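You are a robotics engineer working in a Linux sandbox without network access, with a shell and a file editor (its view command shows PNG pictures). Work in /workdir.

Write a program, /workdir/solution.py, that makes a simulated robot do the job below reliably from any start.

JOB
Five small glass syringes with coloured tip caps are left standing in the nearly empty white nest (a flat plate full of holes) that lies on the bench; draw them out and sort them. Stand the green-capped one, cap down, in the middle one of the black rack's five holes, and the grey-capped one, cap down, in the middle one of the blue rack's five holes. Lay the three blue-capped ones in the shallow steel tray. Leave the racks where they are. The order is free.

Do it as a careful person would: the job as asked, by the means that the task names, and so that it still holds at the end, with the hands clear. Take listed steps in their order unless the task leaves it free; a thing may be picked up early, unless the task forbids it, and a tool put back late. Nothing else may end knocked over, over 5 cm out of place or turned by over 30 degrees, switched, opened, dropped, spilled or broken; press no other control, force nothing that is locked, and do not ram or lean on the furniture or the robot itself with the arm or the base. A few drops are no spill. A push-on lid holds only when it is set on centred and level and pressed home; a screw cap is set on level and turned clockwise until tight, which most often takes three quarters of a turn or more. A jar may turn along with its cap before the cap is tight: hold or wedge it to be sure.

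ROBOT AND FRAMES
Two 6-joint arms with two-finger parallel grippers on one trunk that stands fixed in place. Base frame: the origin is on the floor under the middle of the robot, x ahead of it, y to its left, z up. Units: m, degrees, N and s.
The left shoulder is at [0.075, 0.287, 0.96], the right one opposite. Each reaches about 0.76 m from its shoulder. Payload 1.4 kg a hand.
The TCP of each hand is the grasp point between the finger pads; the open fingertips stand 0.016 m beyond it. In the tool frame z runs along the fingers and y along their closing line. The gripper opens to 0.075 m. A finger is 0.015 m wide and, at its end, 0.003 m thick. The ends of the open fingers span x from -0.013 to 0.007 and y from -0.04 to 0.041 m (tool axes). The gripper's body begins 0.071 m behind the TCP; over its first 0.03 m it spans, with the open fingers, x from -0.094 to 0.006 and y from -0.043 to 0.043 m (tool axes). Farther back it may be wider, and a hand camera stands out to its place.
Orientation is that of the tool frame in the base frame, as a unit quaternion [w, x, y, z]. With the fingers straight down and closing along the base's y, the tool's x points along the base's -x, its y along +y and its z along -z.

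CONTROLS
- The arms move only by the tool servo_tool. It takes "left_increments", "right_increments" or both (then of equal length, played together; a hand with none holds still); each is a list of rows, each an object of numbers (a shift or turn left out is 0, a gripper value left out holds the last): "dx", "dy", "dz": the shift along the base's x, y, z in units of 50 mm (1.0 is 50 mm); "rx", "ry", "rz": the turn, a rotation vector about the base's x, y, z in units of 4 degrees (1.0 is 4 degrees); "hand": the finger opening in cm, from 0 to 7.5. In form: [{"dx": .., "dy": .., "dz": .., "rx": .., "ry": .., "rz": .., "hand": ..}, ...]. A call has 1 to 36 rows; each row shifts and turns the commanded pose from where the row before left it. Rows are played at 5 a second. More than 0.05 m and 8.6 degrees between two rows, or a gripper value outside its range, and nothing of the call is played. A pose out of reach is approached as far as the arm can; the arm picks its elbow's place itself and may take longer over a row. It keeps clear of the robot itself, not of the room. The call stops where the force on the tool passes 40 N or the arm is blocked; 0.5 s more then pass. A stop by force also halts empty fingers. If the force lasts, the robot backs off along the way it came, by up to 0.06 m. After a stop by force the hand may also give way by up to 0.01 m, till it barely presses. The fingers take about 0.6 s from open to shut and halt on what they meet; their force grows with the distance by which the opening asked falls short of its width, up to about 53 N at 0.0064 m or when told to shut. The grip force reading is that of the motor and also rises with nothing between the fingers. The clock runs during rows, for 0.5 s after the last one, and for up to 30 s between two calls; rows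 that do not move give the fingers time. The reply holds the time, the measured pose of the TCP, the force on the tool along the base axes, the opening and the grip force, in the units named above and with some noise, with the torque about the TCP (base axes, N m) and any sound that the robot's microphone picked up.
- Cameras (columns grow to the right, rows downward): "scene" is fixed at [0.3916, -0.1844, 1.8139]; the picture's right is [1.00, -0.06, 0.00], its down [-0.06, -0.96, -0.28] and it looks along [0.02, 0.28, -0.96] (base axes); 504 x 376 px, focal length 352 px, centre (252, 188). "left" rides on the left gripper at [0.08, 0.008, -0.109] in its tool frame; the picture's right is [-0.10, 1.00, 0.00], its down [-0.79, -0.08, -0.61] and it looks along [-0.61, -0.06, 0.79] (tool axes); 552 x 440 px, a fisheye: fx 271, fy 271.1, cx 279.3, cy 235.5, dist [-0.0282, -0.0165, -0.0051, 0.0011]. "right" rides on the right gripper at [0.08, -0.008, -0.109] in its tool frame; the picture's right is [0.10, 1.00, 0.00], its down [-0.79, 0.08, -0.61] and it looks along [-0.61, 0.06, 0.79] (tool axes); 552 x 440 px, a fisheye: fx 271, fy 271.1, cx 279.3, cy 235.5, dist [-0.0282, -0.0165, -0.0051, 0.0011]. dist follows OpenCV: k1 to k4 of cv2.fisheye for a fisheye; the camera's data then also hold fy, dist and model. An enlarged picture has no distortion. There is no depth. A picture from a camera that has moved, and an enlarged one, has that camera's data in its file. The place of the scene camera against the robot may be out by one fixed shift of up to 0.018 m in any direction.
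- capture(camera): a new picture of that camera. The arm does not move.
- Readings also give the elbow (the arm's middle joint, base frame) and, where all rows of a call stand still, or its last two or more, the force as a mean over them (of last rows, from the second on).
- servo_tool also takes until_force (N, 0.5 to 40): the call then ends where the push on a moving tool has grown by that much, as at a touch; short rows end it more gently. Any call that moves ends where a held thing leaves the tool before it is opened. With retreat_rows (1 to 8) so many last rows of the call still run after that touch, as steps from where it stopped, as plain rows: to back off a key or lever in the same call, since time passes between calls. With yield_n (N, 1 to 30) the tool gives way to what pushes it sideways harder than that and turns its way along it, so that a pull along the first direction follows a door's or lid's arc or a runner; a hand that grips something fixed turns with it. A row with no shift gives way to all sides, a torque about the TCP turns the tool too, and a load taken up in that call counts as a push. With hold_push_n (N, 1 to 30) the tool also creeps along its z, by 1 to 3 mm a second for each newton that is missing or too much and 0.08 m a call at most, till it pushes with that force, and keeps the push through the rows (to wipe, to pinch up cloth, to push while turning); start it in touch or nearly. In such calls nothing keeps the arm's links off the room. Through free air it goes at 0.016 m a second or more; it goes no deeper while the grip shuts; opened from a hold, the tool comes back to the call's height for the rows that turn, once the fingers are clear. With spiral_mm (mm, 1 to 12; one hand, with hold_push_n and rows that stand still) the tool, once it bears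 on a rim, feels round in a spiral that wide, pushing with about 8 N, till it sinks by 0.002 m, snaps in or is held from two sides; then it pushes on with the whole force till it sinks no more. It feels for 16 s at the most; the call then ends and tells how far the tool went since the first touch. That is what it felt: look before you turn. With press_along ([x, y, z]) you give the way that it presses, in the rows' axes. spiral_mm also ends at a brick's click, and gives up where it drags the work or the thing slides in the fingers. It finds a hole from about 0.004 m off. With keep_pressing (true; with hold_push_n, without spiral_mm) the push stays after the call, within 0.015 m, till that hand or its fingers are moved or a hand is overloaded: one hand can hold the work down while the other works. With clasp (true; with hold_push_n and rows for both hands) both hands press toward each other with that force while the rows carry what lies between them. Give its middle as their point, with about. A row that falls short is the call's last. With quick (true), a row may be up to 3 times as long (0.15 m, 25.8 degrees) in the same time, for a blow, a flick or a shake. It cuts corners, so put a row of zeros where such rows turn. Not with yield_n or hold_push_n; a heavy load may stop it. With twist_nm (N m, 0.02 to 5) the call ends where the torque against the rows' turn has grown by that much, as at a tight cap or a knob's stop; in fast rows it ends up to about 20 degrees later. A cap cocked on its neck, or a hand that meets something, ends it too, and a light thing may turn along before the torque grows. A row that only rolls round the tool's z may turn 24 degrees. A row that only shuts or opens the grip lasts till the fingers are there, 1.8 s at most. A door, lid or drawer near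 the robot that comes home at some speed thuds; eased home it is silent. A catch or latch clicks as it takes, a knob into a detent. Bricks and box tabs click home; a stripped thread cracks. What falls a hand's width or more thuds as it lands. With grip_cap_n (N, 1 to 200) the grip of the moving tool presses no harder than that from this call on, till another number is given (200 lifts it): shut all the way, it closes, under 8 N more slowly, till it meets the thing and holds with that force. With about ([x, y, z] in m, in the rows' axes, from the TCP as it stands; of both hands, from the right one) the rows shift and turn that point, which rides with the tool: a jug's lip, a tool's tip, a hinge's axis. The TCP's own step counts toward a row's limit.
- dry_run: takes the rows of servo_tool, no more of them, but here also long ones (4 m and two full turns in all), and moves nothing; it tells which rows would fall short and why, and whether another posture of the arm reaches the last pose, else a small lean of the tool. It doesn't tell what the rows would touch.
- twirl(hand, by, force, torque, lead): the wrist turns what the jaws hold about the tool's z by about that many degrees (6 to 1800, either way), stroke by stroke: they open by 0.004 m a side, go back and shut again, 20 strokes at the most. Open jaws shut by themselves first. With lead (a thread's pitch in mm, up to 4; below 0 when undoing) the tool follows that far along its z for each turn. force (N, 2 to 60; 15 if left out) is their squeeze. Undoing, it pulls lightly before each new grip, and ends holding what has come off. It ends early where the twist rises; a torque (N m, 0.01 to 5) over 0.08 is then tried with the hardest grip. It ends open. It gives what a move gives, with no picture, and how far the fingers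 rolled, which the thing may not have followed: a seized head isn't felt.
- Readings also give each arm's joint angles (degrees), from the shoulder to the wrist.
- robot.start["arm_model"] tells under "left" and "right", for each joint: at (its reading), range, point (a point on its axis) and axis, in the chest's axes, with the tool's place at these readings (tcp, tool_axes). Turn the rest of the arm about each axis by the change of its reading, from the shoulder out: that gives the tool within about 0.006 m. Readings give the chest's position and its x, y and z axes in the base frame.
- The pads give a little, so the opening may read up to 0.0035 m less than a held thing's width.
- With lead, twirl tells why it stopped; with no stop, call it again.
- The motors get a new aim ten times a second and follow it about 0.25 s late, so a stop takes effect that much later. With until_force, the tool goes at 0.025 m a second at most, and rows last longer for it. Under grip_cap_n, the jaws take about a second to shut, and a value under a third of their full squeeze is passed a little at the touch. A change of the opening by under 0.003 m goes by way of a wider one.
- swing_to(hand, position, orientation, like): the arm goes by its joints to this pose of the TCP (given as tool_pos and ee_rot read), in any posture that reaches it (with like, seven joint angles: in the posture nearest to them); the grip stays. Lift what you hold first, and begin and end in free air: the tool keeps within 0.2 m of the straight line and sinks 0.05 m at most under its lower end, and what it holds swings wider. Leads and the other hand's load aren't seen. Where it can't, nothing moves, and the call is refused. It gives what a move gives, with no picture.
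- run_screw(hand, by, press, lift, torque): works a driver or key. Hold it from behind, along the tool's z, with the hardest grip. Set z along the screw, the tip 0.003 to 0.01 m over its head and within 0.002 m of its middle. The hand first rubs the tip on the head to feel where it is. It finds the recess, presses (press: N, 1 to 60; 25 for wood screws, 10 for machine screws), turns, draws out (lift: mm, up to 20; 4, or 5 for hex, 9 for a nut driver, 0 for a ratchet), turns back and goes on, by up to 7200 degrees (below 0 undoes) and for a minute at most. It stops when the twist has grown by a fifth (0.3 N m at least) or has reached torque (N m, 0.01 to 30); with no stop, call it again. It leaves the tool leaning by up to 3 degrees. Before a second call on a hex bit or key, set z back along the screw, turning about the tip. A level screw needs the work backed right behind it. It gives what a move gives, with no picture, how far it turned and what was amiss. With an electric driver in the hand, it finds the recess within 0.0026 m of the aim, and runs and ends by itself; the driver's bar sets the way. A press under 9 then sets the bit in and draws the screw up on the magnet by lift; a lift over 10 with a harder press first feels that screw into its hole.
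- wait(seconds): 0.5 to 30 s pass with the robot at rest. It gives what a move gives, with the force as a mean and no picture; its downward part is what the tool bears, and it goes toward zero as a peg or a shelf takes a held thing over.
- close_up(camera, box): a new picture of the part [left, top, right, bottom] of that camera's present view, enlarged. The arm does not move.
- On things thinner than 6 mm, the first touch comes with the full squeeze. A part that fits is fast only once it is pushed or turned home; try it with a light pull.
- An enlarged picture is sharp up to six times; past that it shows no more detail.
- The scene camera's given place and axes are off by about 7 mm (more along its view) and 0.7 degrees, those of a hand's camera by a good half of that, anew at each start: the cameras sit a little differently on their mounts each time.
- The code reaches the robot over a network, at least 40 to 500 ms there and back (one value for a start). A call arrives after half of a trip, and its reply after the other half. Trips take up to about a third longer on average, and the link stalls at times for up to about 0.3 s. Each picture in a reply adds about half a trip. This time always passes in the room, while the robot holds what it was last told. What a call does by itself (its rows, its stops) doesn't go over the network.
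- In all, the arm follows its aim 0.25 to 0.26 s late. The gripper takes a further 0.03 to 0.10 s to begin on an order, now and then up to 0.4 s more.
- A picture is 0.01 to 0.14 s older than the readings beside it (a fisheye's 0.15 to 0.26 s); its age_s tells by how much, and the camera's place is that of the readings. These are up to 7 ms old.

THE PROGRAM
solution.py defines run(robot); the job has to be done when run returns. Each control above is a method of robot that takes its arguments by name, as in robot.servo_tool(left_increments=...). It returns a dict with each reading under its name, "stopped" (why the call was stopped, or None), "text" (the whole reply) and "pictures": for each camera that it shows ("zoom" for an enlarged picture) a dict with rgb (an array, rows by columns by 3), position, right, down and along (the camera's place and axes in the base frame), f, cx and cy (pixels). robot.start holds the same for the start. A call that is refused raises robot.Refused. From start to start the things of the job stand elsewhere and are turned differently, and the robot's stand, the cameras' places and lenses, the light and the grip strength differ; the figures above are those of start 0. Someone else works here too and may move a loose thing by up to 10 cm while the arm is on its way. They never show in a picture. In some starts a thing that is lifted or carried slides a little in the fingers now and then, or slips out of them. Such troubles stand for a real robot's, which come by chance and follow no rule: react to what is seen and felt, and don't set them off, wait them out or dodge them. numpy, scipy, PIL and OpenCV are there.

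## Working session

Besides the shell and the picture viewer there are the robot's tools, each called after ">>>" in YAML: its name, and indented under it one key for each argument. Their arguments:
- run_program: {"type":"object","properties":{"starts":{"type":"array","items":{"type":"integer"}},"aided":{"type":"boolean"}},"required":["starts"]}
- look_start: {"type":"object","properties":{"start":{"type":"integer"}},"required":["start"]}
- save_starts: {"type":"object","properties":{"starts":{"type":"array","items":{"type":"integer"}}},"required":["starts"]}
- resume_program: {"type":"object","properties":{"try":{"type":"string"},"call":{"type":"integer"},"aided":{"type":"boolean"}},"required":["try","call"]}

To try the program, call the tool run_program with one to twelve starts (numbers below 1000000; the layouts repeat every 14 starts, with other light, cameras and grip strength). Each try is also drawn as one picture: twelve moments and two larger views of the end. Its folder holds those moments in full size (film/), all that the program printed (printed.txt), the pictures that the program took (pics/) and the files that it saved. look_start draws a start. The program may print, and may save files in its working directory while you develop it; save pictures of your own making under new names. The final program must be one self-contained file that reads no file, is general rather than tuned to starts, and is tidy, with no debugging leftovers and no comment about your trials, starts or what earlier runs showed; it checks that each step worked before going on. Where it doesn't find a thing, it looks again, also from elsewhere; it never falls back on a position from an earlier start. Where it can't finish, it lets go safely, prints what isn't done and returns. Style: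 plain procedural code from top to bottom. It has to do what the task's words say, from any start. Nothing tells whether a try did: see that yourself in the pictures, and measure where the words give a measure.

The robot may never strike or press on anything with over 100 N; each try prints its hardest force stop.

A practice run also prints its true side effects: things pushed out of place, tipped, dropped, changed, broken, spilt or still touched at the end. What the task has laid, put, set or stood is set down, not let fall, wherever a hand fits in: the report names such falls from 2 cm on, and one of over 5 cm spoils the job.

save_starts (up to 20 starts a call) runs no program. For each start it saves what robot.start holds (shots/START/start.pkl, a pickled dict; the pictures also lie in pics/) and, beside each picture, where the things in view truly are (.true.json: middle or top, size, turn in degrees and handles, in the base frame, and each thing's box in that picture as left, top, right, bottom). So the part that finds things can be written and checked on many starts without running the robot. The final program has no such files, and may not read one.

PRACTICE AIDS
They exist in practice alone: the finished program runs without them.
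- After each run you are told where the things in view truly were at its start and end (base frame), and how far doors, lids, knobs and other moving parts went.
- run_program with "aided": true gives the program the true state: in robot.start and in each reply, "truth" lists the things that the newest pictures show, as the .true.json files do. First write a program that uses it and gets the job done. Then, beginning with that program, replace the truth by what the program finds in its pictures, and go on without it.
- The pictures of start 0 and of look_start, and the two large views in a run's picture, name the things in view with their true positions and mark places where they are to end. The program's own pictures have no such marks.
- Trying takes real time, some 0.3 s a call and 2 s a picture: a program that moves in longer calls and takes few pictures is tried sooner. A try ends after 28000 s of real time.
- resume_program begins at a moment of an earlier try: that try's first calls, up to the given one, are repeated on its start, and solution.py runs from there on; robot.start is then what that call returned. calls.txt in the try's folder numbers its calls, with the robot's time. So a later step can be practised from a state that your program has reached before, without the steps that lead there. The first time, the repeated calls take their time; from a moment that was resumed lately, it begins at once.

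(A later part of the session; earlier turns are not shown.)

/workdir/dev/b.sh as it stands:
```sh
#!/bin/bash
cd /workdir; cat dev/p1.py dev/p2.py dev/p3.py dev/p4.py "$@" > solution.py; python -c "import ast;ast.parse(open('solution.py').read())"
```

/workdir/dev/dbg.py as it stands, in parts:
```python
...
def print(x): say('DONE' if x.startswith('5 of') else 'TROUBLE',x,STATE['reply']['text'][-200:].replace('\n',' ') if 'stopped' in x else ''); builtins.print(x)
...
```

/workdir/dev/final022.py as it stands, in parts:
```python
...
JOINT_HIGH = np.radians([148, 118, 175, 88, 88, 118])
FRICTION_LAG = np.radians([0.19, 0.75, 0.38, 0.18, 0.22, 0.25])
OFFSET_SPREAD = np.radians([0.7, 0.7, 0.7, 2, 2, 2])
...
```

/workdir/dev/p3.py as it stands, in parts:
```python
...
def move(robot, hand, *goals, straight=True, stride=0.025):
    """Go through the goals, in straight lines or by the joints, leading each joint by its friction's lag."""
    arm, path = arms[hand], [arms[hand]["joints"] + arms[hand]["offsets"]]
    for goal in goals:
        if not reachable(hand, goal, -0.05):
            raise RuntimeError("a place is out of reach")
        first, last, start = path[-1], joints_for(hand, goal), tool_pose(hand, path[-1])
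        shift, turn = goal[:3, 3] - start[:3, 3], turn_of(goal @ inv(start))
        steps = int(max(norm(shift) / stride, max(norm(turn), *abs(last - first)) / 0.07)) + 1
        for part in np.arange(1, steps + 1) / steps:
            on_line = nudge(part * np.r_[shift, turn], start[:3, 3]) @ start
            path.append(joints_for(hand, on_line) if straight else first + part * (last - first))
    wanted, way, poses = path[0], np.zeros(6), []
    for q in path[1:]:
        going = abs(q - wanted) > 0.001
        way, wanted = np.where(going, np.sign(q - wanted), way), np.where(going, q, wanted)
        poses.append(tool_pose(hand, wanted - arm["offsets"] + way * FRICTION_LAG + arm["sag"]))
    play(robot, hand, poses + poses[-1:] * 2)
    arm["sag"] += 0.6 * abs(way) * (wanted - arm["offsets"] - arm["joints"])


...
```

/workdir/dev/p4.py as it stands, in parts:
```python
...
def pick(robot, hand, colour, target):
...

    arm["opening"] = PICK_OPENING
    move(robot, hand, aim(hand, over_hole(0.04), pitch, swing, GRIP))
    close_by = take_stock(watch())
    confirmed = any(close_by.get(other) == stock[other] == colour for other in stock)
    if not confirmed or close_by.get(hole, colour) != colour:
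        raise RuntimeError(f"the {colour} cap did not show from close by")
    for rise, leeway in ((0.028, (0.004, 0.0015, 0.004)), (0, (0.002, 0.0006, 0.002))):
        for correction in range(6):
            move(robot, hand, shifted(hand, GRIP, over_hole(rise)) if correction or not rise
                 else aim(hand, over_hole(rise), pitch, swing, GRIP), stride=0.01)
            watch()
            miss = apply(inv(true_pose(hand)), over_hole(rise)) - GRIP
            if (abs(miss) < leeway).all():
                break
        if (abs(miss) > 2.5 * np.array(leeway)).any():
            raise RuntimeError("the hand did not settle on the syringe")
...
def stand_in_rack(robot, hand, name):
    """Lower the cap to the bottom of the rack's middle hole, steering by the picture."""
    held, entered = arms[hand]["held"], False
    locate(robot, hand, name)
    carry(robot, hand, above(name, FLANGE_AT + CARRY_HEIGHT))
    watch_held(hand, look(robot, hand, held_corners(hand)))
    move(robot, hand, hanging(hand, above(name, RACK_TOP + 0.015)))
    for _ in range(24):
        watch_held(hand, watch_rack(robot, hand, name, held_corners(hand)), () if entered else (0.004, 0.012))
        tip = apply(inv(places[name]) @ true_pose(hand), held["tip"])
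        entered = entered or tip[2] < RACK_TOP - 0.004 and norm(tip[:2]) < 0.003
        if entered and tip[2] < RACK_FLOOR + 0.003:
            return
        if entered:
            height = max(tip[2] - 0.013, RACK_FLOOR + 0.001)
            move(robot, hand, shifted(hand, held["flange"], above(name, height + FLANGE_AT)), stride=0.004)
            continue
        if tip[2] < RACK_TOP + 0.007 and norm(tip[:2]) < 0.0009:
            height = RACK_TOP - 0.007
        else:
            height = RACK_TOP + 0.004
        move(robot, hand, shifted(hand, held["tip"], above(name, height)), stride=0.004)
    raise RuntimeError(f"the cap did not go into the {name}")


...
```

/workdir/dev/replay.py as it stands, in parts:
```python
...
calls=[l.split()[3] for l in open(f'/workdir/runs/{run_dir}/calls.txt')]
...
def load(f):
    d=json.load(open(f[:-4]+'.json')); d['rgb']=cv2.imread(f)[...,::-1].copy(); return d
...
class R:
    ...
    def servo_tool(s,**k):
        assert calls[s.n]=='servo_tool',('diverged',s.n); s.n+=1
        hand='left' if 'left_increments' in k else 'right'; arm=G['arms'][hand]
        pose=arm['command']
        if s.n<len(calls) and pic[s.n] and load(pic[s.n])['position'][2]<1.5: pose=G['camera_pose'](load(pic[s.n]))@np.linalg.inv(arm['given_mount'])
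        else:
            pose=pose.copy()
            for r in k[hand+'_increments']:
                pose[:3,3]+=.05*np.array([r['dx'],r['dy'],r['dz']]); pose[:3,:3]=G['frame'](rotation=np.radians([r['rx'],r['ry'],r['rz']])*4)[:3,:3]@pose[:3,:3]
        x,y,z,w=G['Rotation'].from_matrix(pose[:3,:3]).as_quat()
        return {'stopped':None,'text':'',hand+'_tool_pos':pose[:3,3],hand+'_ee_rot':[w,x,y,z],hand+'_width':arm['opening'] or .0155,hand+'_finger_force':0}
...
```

```bash
cd /workdir; python dev/replay.py 023_start69 69 | tail -3; cp /tmp/rp/trace.txt /tmp/t69.txt; cp /tmp/rp/log.pkl /tmp/l69.pkl; awk '$1>=72 && $1<=152' /tmp/t69.txt | grep -E "RACK|TROUBLE|Error" | sed -E 's/ 0s +held fl//; s/\[\] \(.RACK., //' | cut -c1-120; tail -3 /tmp/t69.txt | cut -c1-150
```

```text
           ^^^^^^^^^^^^^^^^^^^^^^
AssertionError: ('diverged', 165)

72 [-0.  0. -0.] tip [-1.  -1.1  0.6] [0.91, 0.76] [0.2, -1.4, 78.2])
74 [-0.   0.  -0.1] tip [-1.2 -1.   0.7] [0.87, 0.73] [-1.3, -0.9, 50.3])
76 [-0.  0. -0.] tip [-1.  -1.1  0.6] [0.9, 0.65] [1.0, 0.1, 38.6])
78 [-0.   0.  -0.1] tip [-1.1 -1.1  0.6] [0.89, 0.67] [0.5, 0.9, 38.6])
80 [-0.   0.  -0.1] tip [-1.1 -1.1  0.6] [0.88, 0.69] [1.3, 0.6, 40.6])
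82 [-0.   0.  -0.1] tip [-1.  -1.   0.5] [0.88, 0.68] [1.2, 0.6, 40.6])
84 [-0.   0.  -0.1] tip [-1.1 -1.1  0.6] [0.88, 0.65] [0.3, -0.2, 39.0])
86 [-0.  0. -0.] tip [ 1.5 -1.2 -1.1] [0.94, 0.59] [-4.3, -3.4, 25.5])
88 [-0.   0.  -0.1] tip [-1.2 -1.   0.6] [0.88, 0.7] [4.0, 2.5, 39.4])
90 [-0.   0.  -0.1] tip [-1.1 -1.1  0.6] [0.88, 0.69] [1.9, 1.4, 40.3])
92 [-0.  0. -0.] tip [-1.1 -1.   0.6] [0.9, 0.65] [-1.5, -0.8, 38.2])
94 [-0.   0.  -0.1] tip [-1.2 -0.9  0.7] [0.9, 0.64] [-1.6, -1.1, 37.0])
96 [-0.   0.2 -0.1] tip [-1.1 -1.1  0.6] [0.89, 0.66] [1.2, 1.0, 38.0])
98 [-0.  0. -0.] tip [-1.  -1.1  0.6] [0.91, 0.66] [-1.2, -0.1, 39.4])
100 [-0.   0.  -0.1] tip [-1.2 -0.9  0.6] [0.9, 0.64] [0.4, -0.9, 39.4])
102 [-0.  0. -0.] tip [-1.  -1.1  0.6] [0.9, 0.63] [-0.4, -0.9, 38.0])
104 [-0.  0. -0.] tip [-0.5 -1.1  0.2] [0.94, 0.64] [-2.6, -2.2, 24.8])
106 [-0.  0. -0.] tip [-1.2 -1.   0.7] [0.88, 0.7] [3.1, 2.0, 39.4])
108 [-0.   0.  -0.1] tip [-1.3 -1.1  0.8] [0.89, 0.73] [1.8, 0.9, 42.7])
110 [-0.   0.  -0.1] tip [-1.2 -1.   0.6] [0.91, 0.64] [-2.0, -1.6, 39.5])
112 [-0.   0.  -0.1] tip [-1.2 -0.9  0.6] [0.92, 0.63] [-0.7, -0.9, 36.2])
114 [-0.  0. -0.] tip [-1.3 -1.   0.8] [0.89, 0.73] [2.2, 2.3, 41.6])
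116 [-0.  0. -0.] tip [-1.2 -1.   0.7] [0.92, 0.67] [-0.8, -0.3, 39.4])
118 [-0.   0.  -0.1] tip [-1.  -1.1  0.5] [0.91, 0.67] [0.6, 1.2, 38.1])
120 [-0.   0.  -0.1] tip [-1.2 -1.   0.7] [0.93, 0.65] [-0.3, -0.8, 37.2])
121 0s TROUBLE deliver: the cap did not go into the blue rack 
133 [-0.  0. -0.] tip [-1.5 -1.   0.9] [0.88, 0.76] [-0.1, 0.3, 79.6])
135 [-0.1  0.  -0.1] tip [-1.7 -1.   0.9] [0.85, 0.74] [-1.5, 0.8, 48.7])
137 [-0.   0.  -0.1] tip [-1.7 -1.   1. ] [0.87, 0.65] [1.5, 1.1, 37.5])
139 [-0.1  0.  -0.1] tip [-1.6 -1.   0.9] [0.88, 0.68] [1.2, 0.9, 39.2])
141 [-0.1  0.2 -0.1] tip [-1.6 -0.9  0.9] [0.88, 0.67] [1.2, 0.9, 39.3])
143 [-0.1  0.  -0.1] tip [-1.6 -0.9  0.9] [0.88, 0.69] [1.0, 0.7, 40.1])
145 [-0.1  0.  -0.1] tip [-1.5 -0.9  0.8] [0.87, 0.67] [0.2, 0.1, 39.0])
147 [-0.   0.  -0.1] tip [-1.5 -1.   0.9] [0.93, 0.6] [-1.5, -1.2, 26.8])
149 [-0.1  0.  -0.1] tip [-1.5 -1.   0.8] [0.9, 0.6] [-0.5, -0.5, 12.8])
151 [-0.1  0.  -0.1] tip [-1.5 -1.   0.8] [0.89, 0.6] [-1.9, 0.3, 5.7])
           ^^^^^^^^^^^^^^^^^^^^^^
AssertionError: ('diverged', 165)
```

```bash
cd /workdir; awk '$1>=72 && $1<=121' /tmp/t69.txt | grep -E "move" | sed -E 's/ 0s +move r goal//; s/ w 0.*//' | cut -c1-120; python dev/replay.py 023_start999999 999999 | tail -1; grep -n -B22 TROUBLE /tmp/rp/trace.txt | grep -E "move|TROUBLE|PLAN" | sed -E 's/ 0s +move . goal//; s/ w 0.*//' | cut -c1-130
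```

```text
73 [ 436.4 -185.2  908.6] err [-1.7  0.1 -0.4] dq [0.11, 0.03, -0.12, 0.56, -0.11, 0.23]
75 [ 436.2 -185.   897.6] err [ 1.2 -0.3 -0.5] dq [-0.1, 0.22, -0.12, -0.15, 0.04, 0.0]
77 [ 436.5 -185.   897.6] err [0.7 1.  0.4] dq [0.02, 0.12, -0.24, 0.08, 0.24, -0.16]
79 [ 436.3 -184.7  897.6] err [ 1.3 -0.6  1.5] dq [-0.15, -0.1, -0.13, -0.05, 0.05, -0.12]
81 [ 436.1 -185.4  897.6] err [1.4 0.2 1.6] dq [-0.03, 0.15, -0.57, 0.42, -0.01, 0.01]
83 [ 436.2 -185.4  897.6] err [0.2 0.3 0.1] dq [0.04, 0.15, -0.28, 0.27, -0.01, 0.02]
85 [ 436.2 -184.8  886.6] err [-2.1 -0.9 -3.4] dq [-0.06, 0.13, 0.51, -0.23, 0.04, 0.02]
87 [ 439.5 -183.6  897.5] err [ 1.3 -0.2  1.4] dq [-0.15, -0.3, 0.25, -0.56, 0.18, -0.06]
89 [ 436.  -185.2  897.6] err [2.1 0.3 1.2] dq [-0.09, 0.17, -0.38, -0.04, 0.11, 0.04]
91 [ 436.  -185.6  897.6] err [-1.3  0.  -0.9] dq [0.06, 0.08, -0.03, 0.33, -0.01, 0.01]
93 [ 436.2 -185.3  897.6] err [-1.7 -0.5 -2.5] dq [-0.07, 0.03, 0.47, -0.23, 0.15, -0.02]
95 [ 436.6 -185.3  897.6] err [ 1.5  0.3 -1.1] dq [-0.08, 0.4, -0.23, -0.17, 0.13, -0.01]
97 [ 436.5 -185.7  897.6] err [-0.8  0.4  1. ] dq [0.05, -0.06, -0.26, 0.54, 0.09, 0.0]
99 [ 436.8 -185.4  897.6] err [ 0.3 -1.6 -0.2] dq [-0.36, 0.1, -0.13, 0.19, 0.29, -0.08]
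101 [ 437.  -186.   897.6] err [-0.7  0.2 -1. ] dq [-0.03, 0.12, 0.04, 0.07, 0.18, 0.02]
103 [ 437.2 -185.4  897.6] err [ -1.8  -0.7 -14.5] dq [-0.05, 1.36, 1.61, -2.23, 0.15, -0.25]
105 [ 438.5 -184.7  897.6] err [ 2.5 -0.1  1.6] dq [-0.13, -0.1, -0.02, -0.53, 0.07, -0.15]
107 [ 437.5 -185.8  897.6] err [ 1.4 -0.1  3.5] dq [-0.08, -0.39, -0.17, 0.02, 0.02, -0.02]
109 [ 436.6 -186.1  897.6] err [-1.6 -0.8  0.4] dq [-0.05, -0.09, -0.16, 0.7, 0.01, -0.02]
111 [ 437.3 -185.9  897.6] err [-0.6 -0.8 -3.1] dq [-0.21, 0.46, 0.0, 0.08, 0.34, -0.22]
113 [ 437.7 -186.   897.6] err [1.9 1.2 2.6] dq [-0.05, -0.03, -0.44, 0.09, 0.38, -0.09]
115 [ 437.2 -186.4  897.6] err [ 0.6 -0.4  0.5] dq [-0.22, 0.31, -0.63, 0.69, 0.32, -0.05]
117 [ 438.  -186.7  886.6] err [1.  1.  9.5] dq [0.05, -0.41, -1.89, 2.49, 0.12, 0.02]
119 [ 438.5 -186.6  897.6] err [-0.5 -0.9 -1. ] dq [-0.24, 0.05, 0.13, -0.02, 0.31, -0.02]
121 [ 438.5 -186.8  886.6] err [ -9.9   6.3 -10.8] dq [1.74, -0.25, 2.82, -2.15, -1.34, 1.03]
```

```bash
cd /workdir; tail -4 /tmp/rp/trace.txt | cut -c1-100; cat > dev/t_fr.py <<'E'
import pickle,glob,numpy as np
np.set_printoptions(precision=2,suppress=True,linewidth=160)
G={}; exec(''.join(open(f'/workdir/dev/p{k}.py').read() for k in (1,2,3,4)),G)
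out={}
for d in sorted(glob.glob('/workdir/runs/02[14]_*')+glob.glob('/workdir/runs/018_*')):
    L=pickle.load(open(d+'/log.pkl','rb'))
    rows=[]
    for a,b in zip(L,L[1:]):
        if a['hand']==b['hand']!='scene' and b['n']-a['n']==2:
            h=a['hand']; G['arms'][h]=b['arm']
            c0=G['joints_for'](h,a['arm']['command']); c1=G['joints_for'](h,b['arm']['command'])
            rows.append(dict(h=h,n=b['n'],q0=a['arm']['joints'],q1=b['arm']['joints'],c0=c0,c1=c1,sag0=a['arm']['sag'],sag1=b['arm']['sag'],held=bool(b['arm']['held'])))
    out[d.split('/')[-1]]=rows
pickle.dump(out,open('/workdir/dev/fr.pkl','wb'))
for k,rows in out.items():
    for h in ('right',):
        R=[r for r in rows if r['h']==h and np.abs(r['q1']-r['q0']).max()<.15]
        dq=np.degrees([r['q1']-r['q0'] for r in R]); res=np.degrees([r['c1']-r['q1'] for r in R])
        lag=[];sd=[];bias=[]
        for j in range(1,4):
            m=abs(dq[:,j])>.1; A=np.c_[np.sign(dq[m,j]),np.ones(m.sum())]
            x=np.linalg.lstsq(A,res[m,j],rcond=None)[0]; lag.append(x[0]); bias.append(x[1]); sd.append((A@x-res[m,j]).std())
        print(k.ljust(16),len(R),'lag',np.array(lag),'bias',np.array(bias),'sd',np.array(sd))
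E
python dev/t_fr.py
```

```text
    assert calls[s.n]=='servo_tool',('diverged',s.n); s.n+=1
           ^^^^^^^^^^^^^^^^^^^^^^^^
AssertionError: ('diverged', 98)

018_start14      25 lag [0.9  0.42 0.34] bias [-0.39  0.02  0.01] sd [0.23 0.32 0.27]
018_start15      21 lag [0.45 0.35 0.16] bias [ 0.05  0.15 -0.27] sd [0.16 0.21 0.28]
018_start16      19 lag [0.55 0.59 0.56] bias [-0.06 -0.09  0.12] sd [0.24 0.34 0.31]
018_start17      23 lag [0.7  0.62 0.25] bias [-0.03 -0.26 -0.25] sd [0.26 0.34 0.31]
018_start19      19 lag [0.75 0.35 0.15] bias [-0.27  0.1  -0.29] sd [0.14 0.21 0.22]
018_start20      22 lag [0.58 0.42 0.08] bias [-0.09 -0.1  -0.22] sd [0.16 0.21 0.19]
018_start21      28 lag [0.65 0.4  0.29] bias [-0.09 -0.07 -0.12] sd [0.15 0.34 0.28]
018_start214     26 lag [0.27 0.39 0.3 ] bias [ 0.27 -0.22 -0.04] sd [0.16 0.22 0.2 ]
021_start18      19 lag [0.19 0.39 0.14] bias [ 0.19  0.04 -0.31] sd [0.18 0.29 0.28]
021_start22      20 lag [0.25 0.41 0.41] bias [ 0.25 -0.01 -0.11] sd [0.16 0.23 0.28]
021_start23      27 lag [0.67 0.47 0.38] bias [-0.07 -0.1  -0.16] sd [0.14 0.26 0.27]
021_start24      41 lag [0.62 0.33 0.24] bias [-0.04  0.26 -0.36] sd [0.48 0.46 0.37]
021_start25      23 lag [0.92 0.62 0.54] bias [-0.29 -0.12  0.06] sd [0.37 0.43 0.34]
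021_start26      31 lag [0.61 0.32 0.22] bias [-0.07 -0.13 -0.01] sd [0.24 0.25 0.25]
021_start27      26 lag [0.59 0.3  0.21] bias [-0.24  0.13 -0.11] sd [0.14 0.23 0.32]
021_start501     26 lag [0.81 0.56 0.38] bias [-0.08 -0.53  0.33] sd [0.42 0.83 0.53]
024_start69      30 lag [0.68 0.38 0.2 ] bias [-0.17 -0.21 -0.  ] sd [0.25 0.38 0.37]
024_start999999  22 lag [0.29 0.36 0.32] bias [ 0.29 -0.11 -0.02] sd [0.18 0.27 0.29]
```

```bash
cd /workdir; cat > dev/t_fr2.py <<'E'
import pickle,numpy as np
np.set_printoptions(precision=2,suppress=True,linewidth=160)
G={}; exec(''.join(open(f'/workdir/dev/p{k}.py').read() for k in (1,2,3,4)),G)
D=pickle.load(open('/workdir/dev/fr.pkl','rb')); LAG=G['FRICTION_LAG']; G['arms']['x']=dict(base=np.zeros(3))
for rows in D.values():
    for r in rows:
        ds=r['sag1']-r['sag0']; wanted=r['q1']+ds/.6
        r['way']=np.where(ds==0,0,np.sign(r['c1']-wanted-r['sag0'])); r['res']=r['c1']-r['q1']; r['step']=wanted-r['q0']
        p=G['tool_pose']('x',r['q1']); tip=np.linalg.inv(p)@np.r_[p[:3,3]-(0,0,.063*r['held']),1]
        r['J']=np.array([((G['tool_pose']('x',r['q1']+1e-4*e)-p)@tip)[:3]/1e-4 for e in np.eye(6)]).T
def ev(g1,g2,lag0=LAG,sel=lambda r:True):
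    E=[]
    for rows in D.values():
        for h in ('left','right'):
            sag=np.zeros(6); lag=lag0.copy()
            for r in rows:
                if r['h']!=h: continue
                e=abs(r['way'])*(r['res']-sag-r['way']*lag)
                if abs(r['step']).max()<.15 and sel(r): E.append(r['J']@e*1000)
                sag+=g1*e; lag+=g2*r['way']*e
    E=np.array(E); d=np.linalg.norm(E[:,:2],axis=1)
    return len(E),np.round([np.median(d),np.percentile(d,90),np.percentile(d,98),np.median(abs(E[:,2])),np.percentile(abs(E[:,2]),90)],2)
for g in ((.6,0),(.4,0),(.25,0),(.15,0),(.4,.2),(.3,.3),(.25,.15),(.2,.2),(.15,.1),(.3,.1)):
    print(g,*ev(*g),'big',*ev(*g,sel=lambda r:r['held'] and abs(r['step']).max()>.025),'small',*ev(*g,sel=lambda r:abs(r['step']).max()<.025))
A=[r for rows in D.values() for r in rows]
for j in range(6):
    for lo,hi in ((0,.15),(.15,.4),(.4,1),(1,3),(3,10)):
        v=[[np.degrees(r['res'][j]) for r in A if r['way'][j]==w and lo<np.degrees(abs(r['step'][j]))<=hi] for w in (1,-1)]
        if min(map(len,v))>8: print(j,(lo,hi),*['%d: %.2f+-%.2f'%(len(x),np.median(x),np.std(x)) for x in v],sep='  ')
E
python dev/t_fr2.py
```

```text
(0.6, 0) 669 [0.97 2.34 3.56 0.81 3.03] big 245 [1.02 2.59 4.05 0.9  3.07] small 226 [0.59 1.92 2.79 0.42 2.5 ]
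(0.4, 0) 669 [0.93 2.25 3.41 0.78 2.81] big 245 [1.03 2.52 3.59 0.93 2.86] small 226 [0.63 1.76 2.47 0.36 2.31]
(0.25, 0) 669 [0.95 2.21 3.11 0.83 2.68] big 245 [1.1  2.53 3.74 1.05 2.74] small 226 [0.66 1.7  2.37 0.44 2.17]
(0.15, 0) 669 [0.99 2.28 3.17 0.94 2.67] big 245 [1.11 2.34 3.46 1.14 2.7 ] small 226 [0.64 1.75 2.35 0.44 2.25]
(0.4, 0.2) 669 [1.03 2.62 3.96 0.76 3.06] big 245 [1.05 2.86 4.53 0.74 2.91] small 226 [0.71 2.28 3.34 0.5  3.07]
(0.3, 0.3) 669 [1.03 2.67 4.19 0.78 3.25] big 245 [1.05 3.2  5.   0.76 3.23] small 226 [0.7  2.39 3.55 0.54 3.13]
(0.25, 0.15) 669 [1.   2.39 3.67 0.76 2.85] big 245 [1.01 2.78 4.04 0.85 2.67] small 226 [0.71 2.11 3.18 0.49 2.64]
(0.2, 0.2) 669 [1.   2.49 3.97 0.8  2.9 ] big 245 [1.05 2.85 4.24 0.92 2.85] small 226 [0.69 2.18 3.17 0.45 2.7 ]
(0.15, 0.1) 669 [0.96 2.41 3.63 0.8  2.68] big 245 [1.02 2.6  3.84 0.96 2.61] small 226 [0.67 1.97 2.79 0.51 2.51]
(0.3, 0.1) 669 [0.95 2.32 3.45 0.76 2.76] big 245 [1.   2.54 3.92 0.8  2.71] small 226 [0.71 1.94 3.13 0.48 2.63]
0  (0, 0.15)  124: 0.13+-0.11  116: -0.15+-0.11
0  (0.15, 0.4)  64: 0.22+-0.11  74: -0.16+-0.11
0  (0.4, 1)  16: 0.18+-0.11  29: -0.20+-0.18
0  (1, 3)  20: 0.22+-0.16  9: -0.16+-0.12
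0  (3, 10)  32: 0.15+-0.13  51: -0.17+-0.18
1  (0, 0.15)  24: 0.63+-0.20  24: -0.78+-0.17
1  (0.15, 0.4)  46: 0.62+-0.22  41: -0.88+-0.19
1  (0.4, 1)  133: 0.57+-0.23  17: -0.97+-0.31
1  (1, 3)  198: 0.54+-0.26  17: -0.82+-0.53
1  (3, 10)  124: 0.61+-0.25  47: -0.45+-0.19
2  (0, 0.15)  12: 0.32+-0.28  14: -0.55+-0.27
2  (0.15, 0.4)  24: 0.36+-0.32  33: -0.48+-0.32
2  (0.4, 1)  38: 0.31+-0.27  38: -0.54+-0.32
2  (1, 3)  240: 0.39+-0.34  38: -0.52+-0.60
2  (3, 10)  115: 0.35+-0.49  98: -0.47+-0.50
3  (0, 0.15)  30: 0.20+-0.37  22: -0.19+-0.23
3  (0.15, 0.4)  36: 0.04+-0.30  20: -0.35+-0.29
3  (0.4, 1)  54: 0.29+-0.29  28: -0.33+-0.34
3  (1, 3)  111: 0.32+-0.47  189: -0.39+-0.32
3  (3, 10)  98: 0.02+-0.52  184: -0.38+-0.38
4  (0, 0.15)  70: 0.16+-0.17  81: -0.12+-0.20
4  (0.15, 0.4)  74: 0.20+-0.18  76: -0.19+-0.18
4  (0.4, 1)  36: 0.17+-0.18  42: -0.28+-0.21
5  (0, 0.15)  83: 0.22+-0.18  95: -0.11+-0.15
5  (0.15, 0.4)  72: 0.19+-0.16  78: -0.19+-0.14
5  (0.4, 1)  20: 0.21+-0.15  25: -0.27+-0.16
```

```bash
cd /workdir; awk '{printf "%s:%s ", $1, substr($4,1,2)}' runs/023_start999999/calls.txt | cut -d' ' -f64-125; awk '$1>=70 && $1<=99' /tmp/rp/trace.txt | grep -E "move|PLAN|GRIP|adopt" | sed -E 's/ 0s +move . goal//; s/ w 0.*//; s/ 0s +adopt nest//; s/off .*place/place/' | cut -c1-110 | tail -32; cat >> dev/t_fr2.py <<'E'
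print()
for l in ([.19,.75,.38,.18,.22,.25],[.18,.72,.43,.28,.18,.18],[.17,.7,.43,.25,.18,.18],[.17,.65,.4,.3,.18,.18],[.17,.8,.45,.25,.18,.18]):
    for g in (.6,.35): print(l,g,*ev(g,0,np.radians(l)),'big',ev(g,0,np.radians(l),sel=lambda r:r['held'] and abs(r['step']).max()>.025)[1])
E
python dev/t_fr2.py | tail -10
```

```text
64:cl 65:se 66:cl 67:se 68:se 69:cl 70:se 71:ca 72:cl 73:se 74:cl 75:se 76:cl 77:se 78:cl 79:se 80:cl 81:se 82:cl 83:se 84:cl 85:se 86:cl 87:se 88:cl 89:se 90:se 91:se 92:se 93:ca 94:cl 95:cl 96:se 97:se 98:cl 99:cl 100:se 101:cl 102:se 103:ca 104:ca 105:cl 106:se 107:cl 108:cl 109:se 110:cl 111:se 112:cl 113:cl 114:se 115:cl 116:cl 117:se 118:cl 119:cl 120:se 121:cl 122:se 123:cl 124:se 125:se
70 [ 535.6 -281.8  942.7] err [ 0.7 -1.1  1.1] dq [-0.16, 0.5, -1.14, 1.1, 0.11, -0.2]
72 0s   adopt blue rack tcp [ 537.5 -282.6  944.3] place [ 567.6 -283.5] 104.3
73 [ 564.8 -283.5  942.7] err [-0.   0.9 -0.5] dq [0.09, -0.25, 0.62, -0.65, -0.01, 0.11]
75 [ 564.7 -283.5  910.9] err [-0.9  0.7  1.4] dq [0.1, -0.1, -0.2, 0.47, -0.01, -0.16]
76 0s   adopt blue rack tcp [ 563.4 -282.9  913.2] place [ 567.  -283.4] 104.3
77 [ 564.2 -283.5  899.8] err [ 1.3 -0.   0.4] dq [0.04, 0.17, -0.32, 0.01, -0.14, 0.05]
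78 0s   adopt blue rack tcp [ 565.4 -283.3  900. ] place [ 566.8 -283.2] 104.2
79 [ 564.1 -283.2  899.8] err [1.1 0.1 0.2] dq [-0.01, 0.14, -0.23, -0.03, 0.06, -0.01]
80 0s   adopt blue rack tcp [ 565.1 -283.3  899.1] place [ 566.5 -283.1] 104.3
81 [ 563.7 -283.1  899.7] err [ 0.3 -0.4 -0.4] dq [-0.04, 0.16, -0.21, 0.15, -0.01, 0.01]
82 0s   adopt blue rack tcp [ 564.1 -283.3  899.1] place [ 566.9 -283.1] 104.2
83 [ 564.2 -283.   888.8] err [-1.9  0.1 -0.5] dq [0.04, -0.39, 0.75, -0.34, -0.07, 0.0]
84 0s   adopt blue rack tcp [ 562.5 -282.9  889.4] place [ 566.9 -282.6] 104.3
85 [ 564.  -282.7  876.4] err [-0.3 -0.3  0.3] dq [-0.04, -0.16, 0.22, -0.15, 0.02, -0.02]
86 0s   adopt blue rack tcp [ 563.9 -283.   876.8] place [ 567.4 -282.6] 104.3
87 [ 564.5 -282.7  866.7] err [-0.6 -0.1  0.2] dq [-0.01, -0.16, 0.21, -0.07, 0.0, 0.01]
88 0s   adopt blue rack tcp [ 564.  -282.9  867.1] place [ 567.1 -282.5] 104.3
89 0s GRIP 0.026 0.026 0
90 [ 559.9 -283.7  885.3] err [ 0.9 -0.4 -0.2] dq [-0.11, 0.36, -0.59, 0.41, 0.09, 0.48]
91 [ 559.9 -283.7  942.2] err [ 0.3  0.1 -0.1] dq [0.02, 0.14, -0.24, 0.16, -0.1, 0.23]
92 [ 527.1 -283.9  950. ] err [-1.2 -0.1  1. ] dq [0.08, -0.08, -0.22, 0.56, -0.25, 0.04]
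94 0s   adopt blue rack tcp [ 525.7 -283.9  950.4] place [ 567.5 -282.2] 104.3
95 0s   adopt blue rack tcp [ 525.7 -283.9  950.3] place [ 567.4 -282.3] 104.3
96 [ 222.9 -463.1 1000.1] err [-1.3  1.4 -3.7] dq [-0.41, 0.11, 0.8, -0.27, 0.47, 0.38]
97 [414.9  43.1 930. ] err [-2.8 -2.  -2.2] dq [-0.19, 0.12, 0.26, -0.04, -0.5, -0.43]
[0.19, 0.75, 0.38, 0.18, 0.22, 0.25] 0.6 669 [0.97 2.34 3.56 0.81 3.03] big [1.02 2.59 4.05 0.9  3.07]
[0.19, 0.75, 0.38, 0.18, 0.22, 0.25] 0.35 669 [0.94 2.25 3.22 0.82 2.8 ] big [1.04 2.5  3.59 0.94 2.81]
[0.18, 0.72, 0.43, 0.28, 0.18, 0.18] 0.6 669 [0.97 2.46 3.78 0.77 2.74] big [1.01 2.65 4.07 0.9  2.73]
[0.18, 0.72, 0.43, 0.28, 0.18, 0.18] 0.35 669 [0.93 2.29 3.3  0.77 2.51] big [0.98 2.71 3.7  0.94 2.36]
[0.17, 0.7, 0.43, 0.25, 0.18, 0.18] 0.6 669 [0.95 2.44 3.76 0.77 2.69] big [0.97 2.63 4.09 0.87 2.57]
[0.17, 0.7, 0.43, 0.25, 0.18, 0.18] 0.35 669 [0.91 2.26 3.34 0.74 2.58] big [0.98 2.6  3.78 0.88 2.28]
[0.17, 0.65, 0.4, 0.3, 0.18, 0.18] 0.6 669 [0.96 2.42 3.66 0.79 2.93] big [0.97 2.71 3.87 0.83 2.46]
[0.17, 0.65, 0.4, 0.3, 0.18, 0.18] 0.35 669 [0.92 2.3  3.16 0.75 2.51] big [0.95 2.56 3.44 0.8  2.35]
[0.17, 0.8, 0.45, 0.25, 0.18, 0.18] 0.6 669 [0.97 2.52 3.92 0.83 3.11] big [0.99 2.72 4.29 1.02 3.08]
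[0.17, 0.8, 0.45, 0.25, 0.18, 0.18] 0.35 669 [0.92 2.34 3.44 0.89 2.8 ] big [1.07 2.75 3.9  1.09 2.78]
```

```bash
cd /workdir; python - <<'E'
p='dev/replay.py'; s=open(p).read()
s=s.replace("        x,y,z,w=G","        if s.n+1<len(calls) and calls[s.n]==calls[s.n+1]!='servo_tool': pose=G['frame']((0,0,.002))@pose\n        x,y,z,w=G")
open(p,'w').write(s)
E
python dev/replay.py 023_start999999 999999 | tail -1; awk '$1>=104 && $1<=126' /tmp/rp/trace.txt | grep -E "move|PLAN|GRIP|adopt|TROU" | sed -E 's/ 0s +move . goal//; s/ w 0.*//; s/ 0s +adopt nest//' | cut -c1-120 | tail -32; awk '{print $2}' runs/023_start999999/calls.txt | sed -n 104,126p | tr '\n' ' '
```

```text
5 of 5 syringes are sorted.
104 tcp [471.6  -2.3 946. ] off [-0.2  0.   0.2  1.  -1.4  2.6] place [543.3 -56.7] 0.6
105 tcp [470.8  -2.1 946.1] off [-0.2 -0.   0.2  1.2 -1.5  2.6] place [542.3 -56.3] 0.6
105 0s PLAN 63 [40.  0.]
106 [515.7 -29.3 899.7] err [2.2 0.7 1.6] dq [0.18, 0.01, -0.25, -0.07, -0.09, 0.41]
108 tcp [517.6 -28.5 898.9] off [-0.2  0.   0.2  1.3 -1.4  2.9] place [542.6 -55.9] 0.6
109 [516.  -28.9 887.7] err [-2.6  0.4 -1.3] dq [-0.11, -0.2, 0.44, 0.14, -0.07, 0.21]
110 tcp [514.  -28.  886.3] off [-0.2  0.   0.2  1.2 -1.3  2.8] place [542.1 -57.1] 0.6
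111 [515.5 -30.1 859.7] err [ 0.  -0.   1.9] dq [0.0, -0.24, 0.04, 0.04, -0.0, -0.04]
113 tcp [515.8 -29.9 859.6] off [-0.2  0.   0.2  1.2 -1.3  2.8] place [541.8 -57.4] 0.6
114 [515.2 -30.4 859.7] err [0.3 0.3 2.2] dq [-0.01, -0.15, -0.28, 0.42, 0.17, 0.01]
116 tcp [515.4 -30.1 859.5] off [-0.2  0.1  0.2  1.2 -1.3  2.7] place [541.4 -57.8] 0.6
117 [514.8 -30.8 859.7] err [0.5 0.9 0.4] dq [0.11, -0.08, 0.07, -0.03, -0.02, -0.0]
119 tcp [515.3 -29.9 857.9] off [-0.2  0.1  0.2  1.2 -1.3  2.7] place [541.7 -57.7] 0.6
120 [515.1 -30.7 859.7] err [ 0.3  0.4 -0.1] dq [0.05, 0.01, -0.0, 0.0, -0.01, -0.0]
121 tcp [515.1 -30.3 859.2] off [-0.2  0.1  0.2  1.2 -1.3  2.8] place [541.8 -57.6] 0.6
122 0s GRIP 0 0.0155 0
123 tcp [515.3 -30.4 859.4] off [-0.2  0.1  0.2  1.2 -1.3  2.8] place [541.9 -57.5] 0.6
124 [515.3 -30.4 894.4] err [ 2.2 -4.4  4. ] dq [-0.25, 0.31, -1.1, 0.08, 0.21, -0.46]
125 [515.3 -30.4 941.7] err [-0.3  0.5 -1.2] dq [-0.01, 0.02, 0.17, -0.04, 0.18, -0.14]
138.9 140.0 142.5 142.6 142.8 144.9 145.0 147.2 147.4 147.5 149.4 149.5 149.7 151.5 151.6 151.8 153.6 153.7 156.4 156.6 159.2 160.8 161.0 
```

```bash
cd /workdir; grep -n TROUBLE /tmp/rp/trace.txt | cut -c1-100; N=$(grep TROUBLE /tmp/rp/trace.txt | head -1 | cut -d' ' -f1); awk -v n=$N '$1>=n-24 && $1<=n' /tmp/rp/trace.txt | grep -E "move|PLAN|GRIP|adopt|TROU" | sed -E 's/ 0s +move . goal//; s/ w 0.*//; s/ 0s +adopt nest//' | cut -c1-110 | tail -26
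```

```text
216:213 0s TROUBLE deliver: the hand did not settle on the syringe 
189 tcp [572.5 -26.4 895.6] off [-0.2  0.1  0.2  1.3 -1.5  3. ] place [541.7 -56.4] 0.6
190 [573.5 -28.9 887.7] err [-1.2  0.3 -1.2] dq [-0.13, -0.19, 0.56, -0.2, 0.35, 0.04]
192 tcp [572.7 -27.9 883.7] off [-0.2  0.1  0.2  1.3 -1.4  2.9] place [540.8 -57.6] 0.6
193 [572.6 -30.2 887.7] err [0.9 0.7 3.6] dq [0.1, -0.39, 0.08, -0.06, -0.0, 0.02]
194 tcp [573.7 -29.2 891.9] off [-0.1  0.1  0.2  1.4 -1.4  2.8] place [540.4 -57.9] 0.6
195 [572.2 -30.5 887.7] err [-0.7  1.   1. ] dq [0.04, -0.16, -0.01, 0.37, 0.01, 0.03]
197 tcp [571.4 -29.5 885.8] off [-0.1  0.1  0.2  1.3 -1.4  2.8] place [540.4 -58.1] 0.6
198 [572.2 -30.6 859.7] err [1.1 0.5 5.3] dq [0.06, -0.43, -0.21, 0.27, 0.13, 0.07]
200 tcp [573.5 -30.4 864. ] off [-0.1  0.   0.2  1.3 -1.5  2.9] place [540.6 -58. ] 0.6
201 [572.5 -30.6 859.6] err [-2.   0.8 -3.9] dq [-0.02, 0.0, 0.68, -0.22, -0.09, 0.06]
202 tcp [570.3 -29.5 854.4] off [-0.1  0.1  0.2  1.2 -1.4  2.8] place [540.5 -58. ] 0.6
203 [572.3 -30.6 859.7] err [1.6 0.1 4.6] dq [0.09, -0.39, -0.05, -0.11, 0.02, 0.02]
205 tcp [574.1 -30.6 863.6] off [-0.2  0.1  0.2  1.3 -1.4  2.9] place [541.  -57.4] 0.6
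206 [572.8 -30.  859.6] err [-1.4  1.  -2.9] dq [-0.01, -0.02, 0.52, -0.13, 0.06, -0.02]
208 tcp [571.  -28.9 853.6] off [-0.2  0.1  0.2  1.3 -1.5  2.9] place [540.9 -57.5] 0.6
209 [572.7 -30.  859.7] err [ 2.1 -0.8  7.2] dq [0.06, -0.4, -0.53, 0.21, -0.08, 0.08]
211 tcp [574.9 -31.1 866. ] off [-0.2  0.1  0.2  1.3 -1.5  2.9] place [541.1 -57.4] 0.6
212 [572.9 -29.9 859.6] err [-1.9  1.3 -3.8] dq [0.0, 0.37, -0.26, 0.76, 0.01, 0.0]
213 tcp [570.8 -28.5 854.7] off [-0.2  0.1  0.2  1.2 -1.5  2.9] place [541.  -57.3] 0.6
213 0s TROUBLE deliver: the hand did not settle on the syringe 
```

```bash
cd /workdir; sed -i "s#glob.glob('/workdir/runs/018_\*'))#glob.glob('/workdir/runs/01[5678]_*'))#" dev/t_fr.py; python dev/t_fr.py 2>&1 | wc -l; python - <<'E'
src=open('/workdir/dev/t_fr2.py').read().split('for g in ((.6,0)')[0]; exec(src)
for rows in D.values():
    for a,b in zip(rows,rows[1:]):
        b['rev']=a['h']==b['h'] and b['n']-a['n']<=3 and (a['way'][1:4]*b['way'][1:4]<0).sum()>=2 and abs(b['step']).max()<.03
        b['rev2']=b['rev'] and a.get('rev',False)
for g in ((.6,0),(.3,0),(.2,0),(.3,.05),(.3,.1),(.3,.15),(.2,.1),(.2,.2)):
    print(g,*ev(*g),'rev',*ev(*g,sel=lambda r:r.get('rev')),'rev2',*ev(*g,sel=lambda r:r.get('rev2')))
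for f in (.6,.75,.9):
    print('lag x',f,'rev',*ev(.3,0,LAG*f,sel=lambda r:r.get('rev')),'all',*ev(.3,0,LAG*f))
E
```

```text
44
(0.6, 0) 1737 [0.88 2.22 3.32 0.72 2.9 ] rev 163 [0.95 2.11 2.55 1.1  3.32] rev2 22 [0.91 1.95 2.09 0.79 2.42]
(0.3, 0) 1737 [0.89 2.15 3.03 0.76 2.63] rev 163 [1.   2.02 2.64 1.09 2.9 ] rev2 22 [0.72 1.72 2.22 1.03 2.6 ]
(0.2, 0) 1737 [0.94 2.17 3.1  0.8  2.59] rev 163 [1.05 2.09 2.85 1.2  3.  ] rev2 22 [0.79 1.74 2.1  1.11 2.7 ]
(0.3, 0.05) 1737 [0.88 2.14 3.11 0.71 2.63] rev 163 [1.07 2.15 3.03 1.24 3.13] rev2 22 [0.81 1.78 2.44 1.03 2.62]
(0.3, 0.1) 1737 [0.89 2.2  3.31 0.72 2.75] rev 163 [1.16 2.23 3.3  1.34 3.27] rev2 22 [0.78 1.87 2.67 1.31 2.81]
(0.3, 0.15) 1737 [0.91 2.25 3.48 0.73 2.83] rev 163 [1.21 2.38 3.48 1.38 3.35] rev2 22 [0.71 1.91 2.79 1.44 2.85]
(0.2, 0.1) 1737 [0.92 2.21 3.25 0.73 2.69] rev 163 [1.2  2.33 3.64 1.27 3.25] rev2 22 [0.7  1.89 2.45 1.17 3.02]
(0.2, 0.2) 1737 [0.94 2.36 3.56 0.76 2.88] rev 163 [1.24 2.61 3.92 1.41 3.49] rev2 22 [0.61 2.02 2.6  1.2  2.54]
lag x 0.6 rev 163 [1.23 2.42 3.31 1.86 5.23] all 1737 [0.84 2.07 3.08 1.07 3.64]
lag x 0.75 rev 163 [1.07 2.15 2.78 1.42 3.9 ] all 1737 [0.82 1.96 2.98 0.8  2.9 ]
lag x 0.9 rev 163 [1.01 2.03 2.63 1.25 3.28] all 1737 [0.85 2.02 2.98 0.73 2.46]
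```

```bash
cd /workdir; python - <<'E'
p='dev/p1.py'; s=open(p).read()
s=s.replace("FRICTION_LAG = np.radians([0.19, 0.75, 0.38, 0.18, 0.22, 0.25])","FRICTION_LAG = np.radians([0.17, 0.68, 0.35, 0.18, 0.19, 0.2])"); open(p,'w').write(s)
p='dev/p3.py'; s=open(p).read()
s=s.replace('arm["sag"] += 0.6 * abs(way)','arm["sag"] += 0.4 * abs(way)'); open(p,'w').write(s)
p='dev/p4.py'; s=open(p).read()
s=s.replace("for correction in range(6):","for correction in range(10):").replace("    for _ in range(24):","    for _ in range(32):"); open(p,'w').write(s)
E
dev/b.sh dev/dbg.py; diff <(cat dev/p1.py dev/p2.py dev/p3.py dev/p4.py) dev/final022.py | grep -c '^<'
```

```text
4
```

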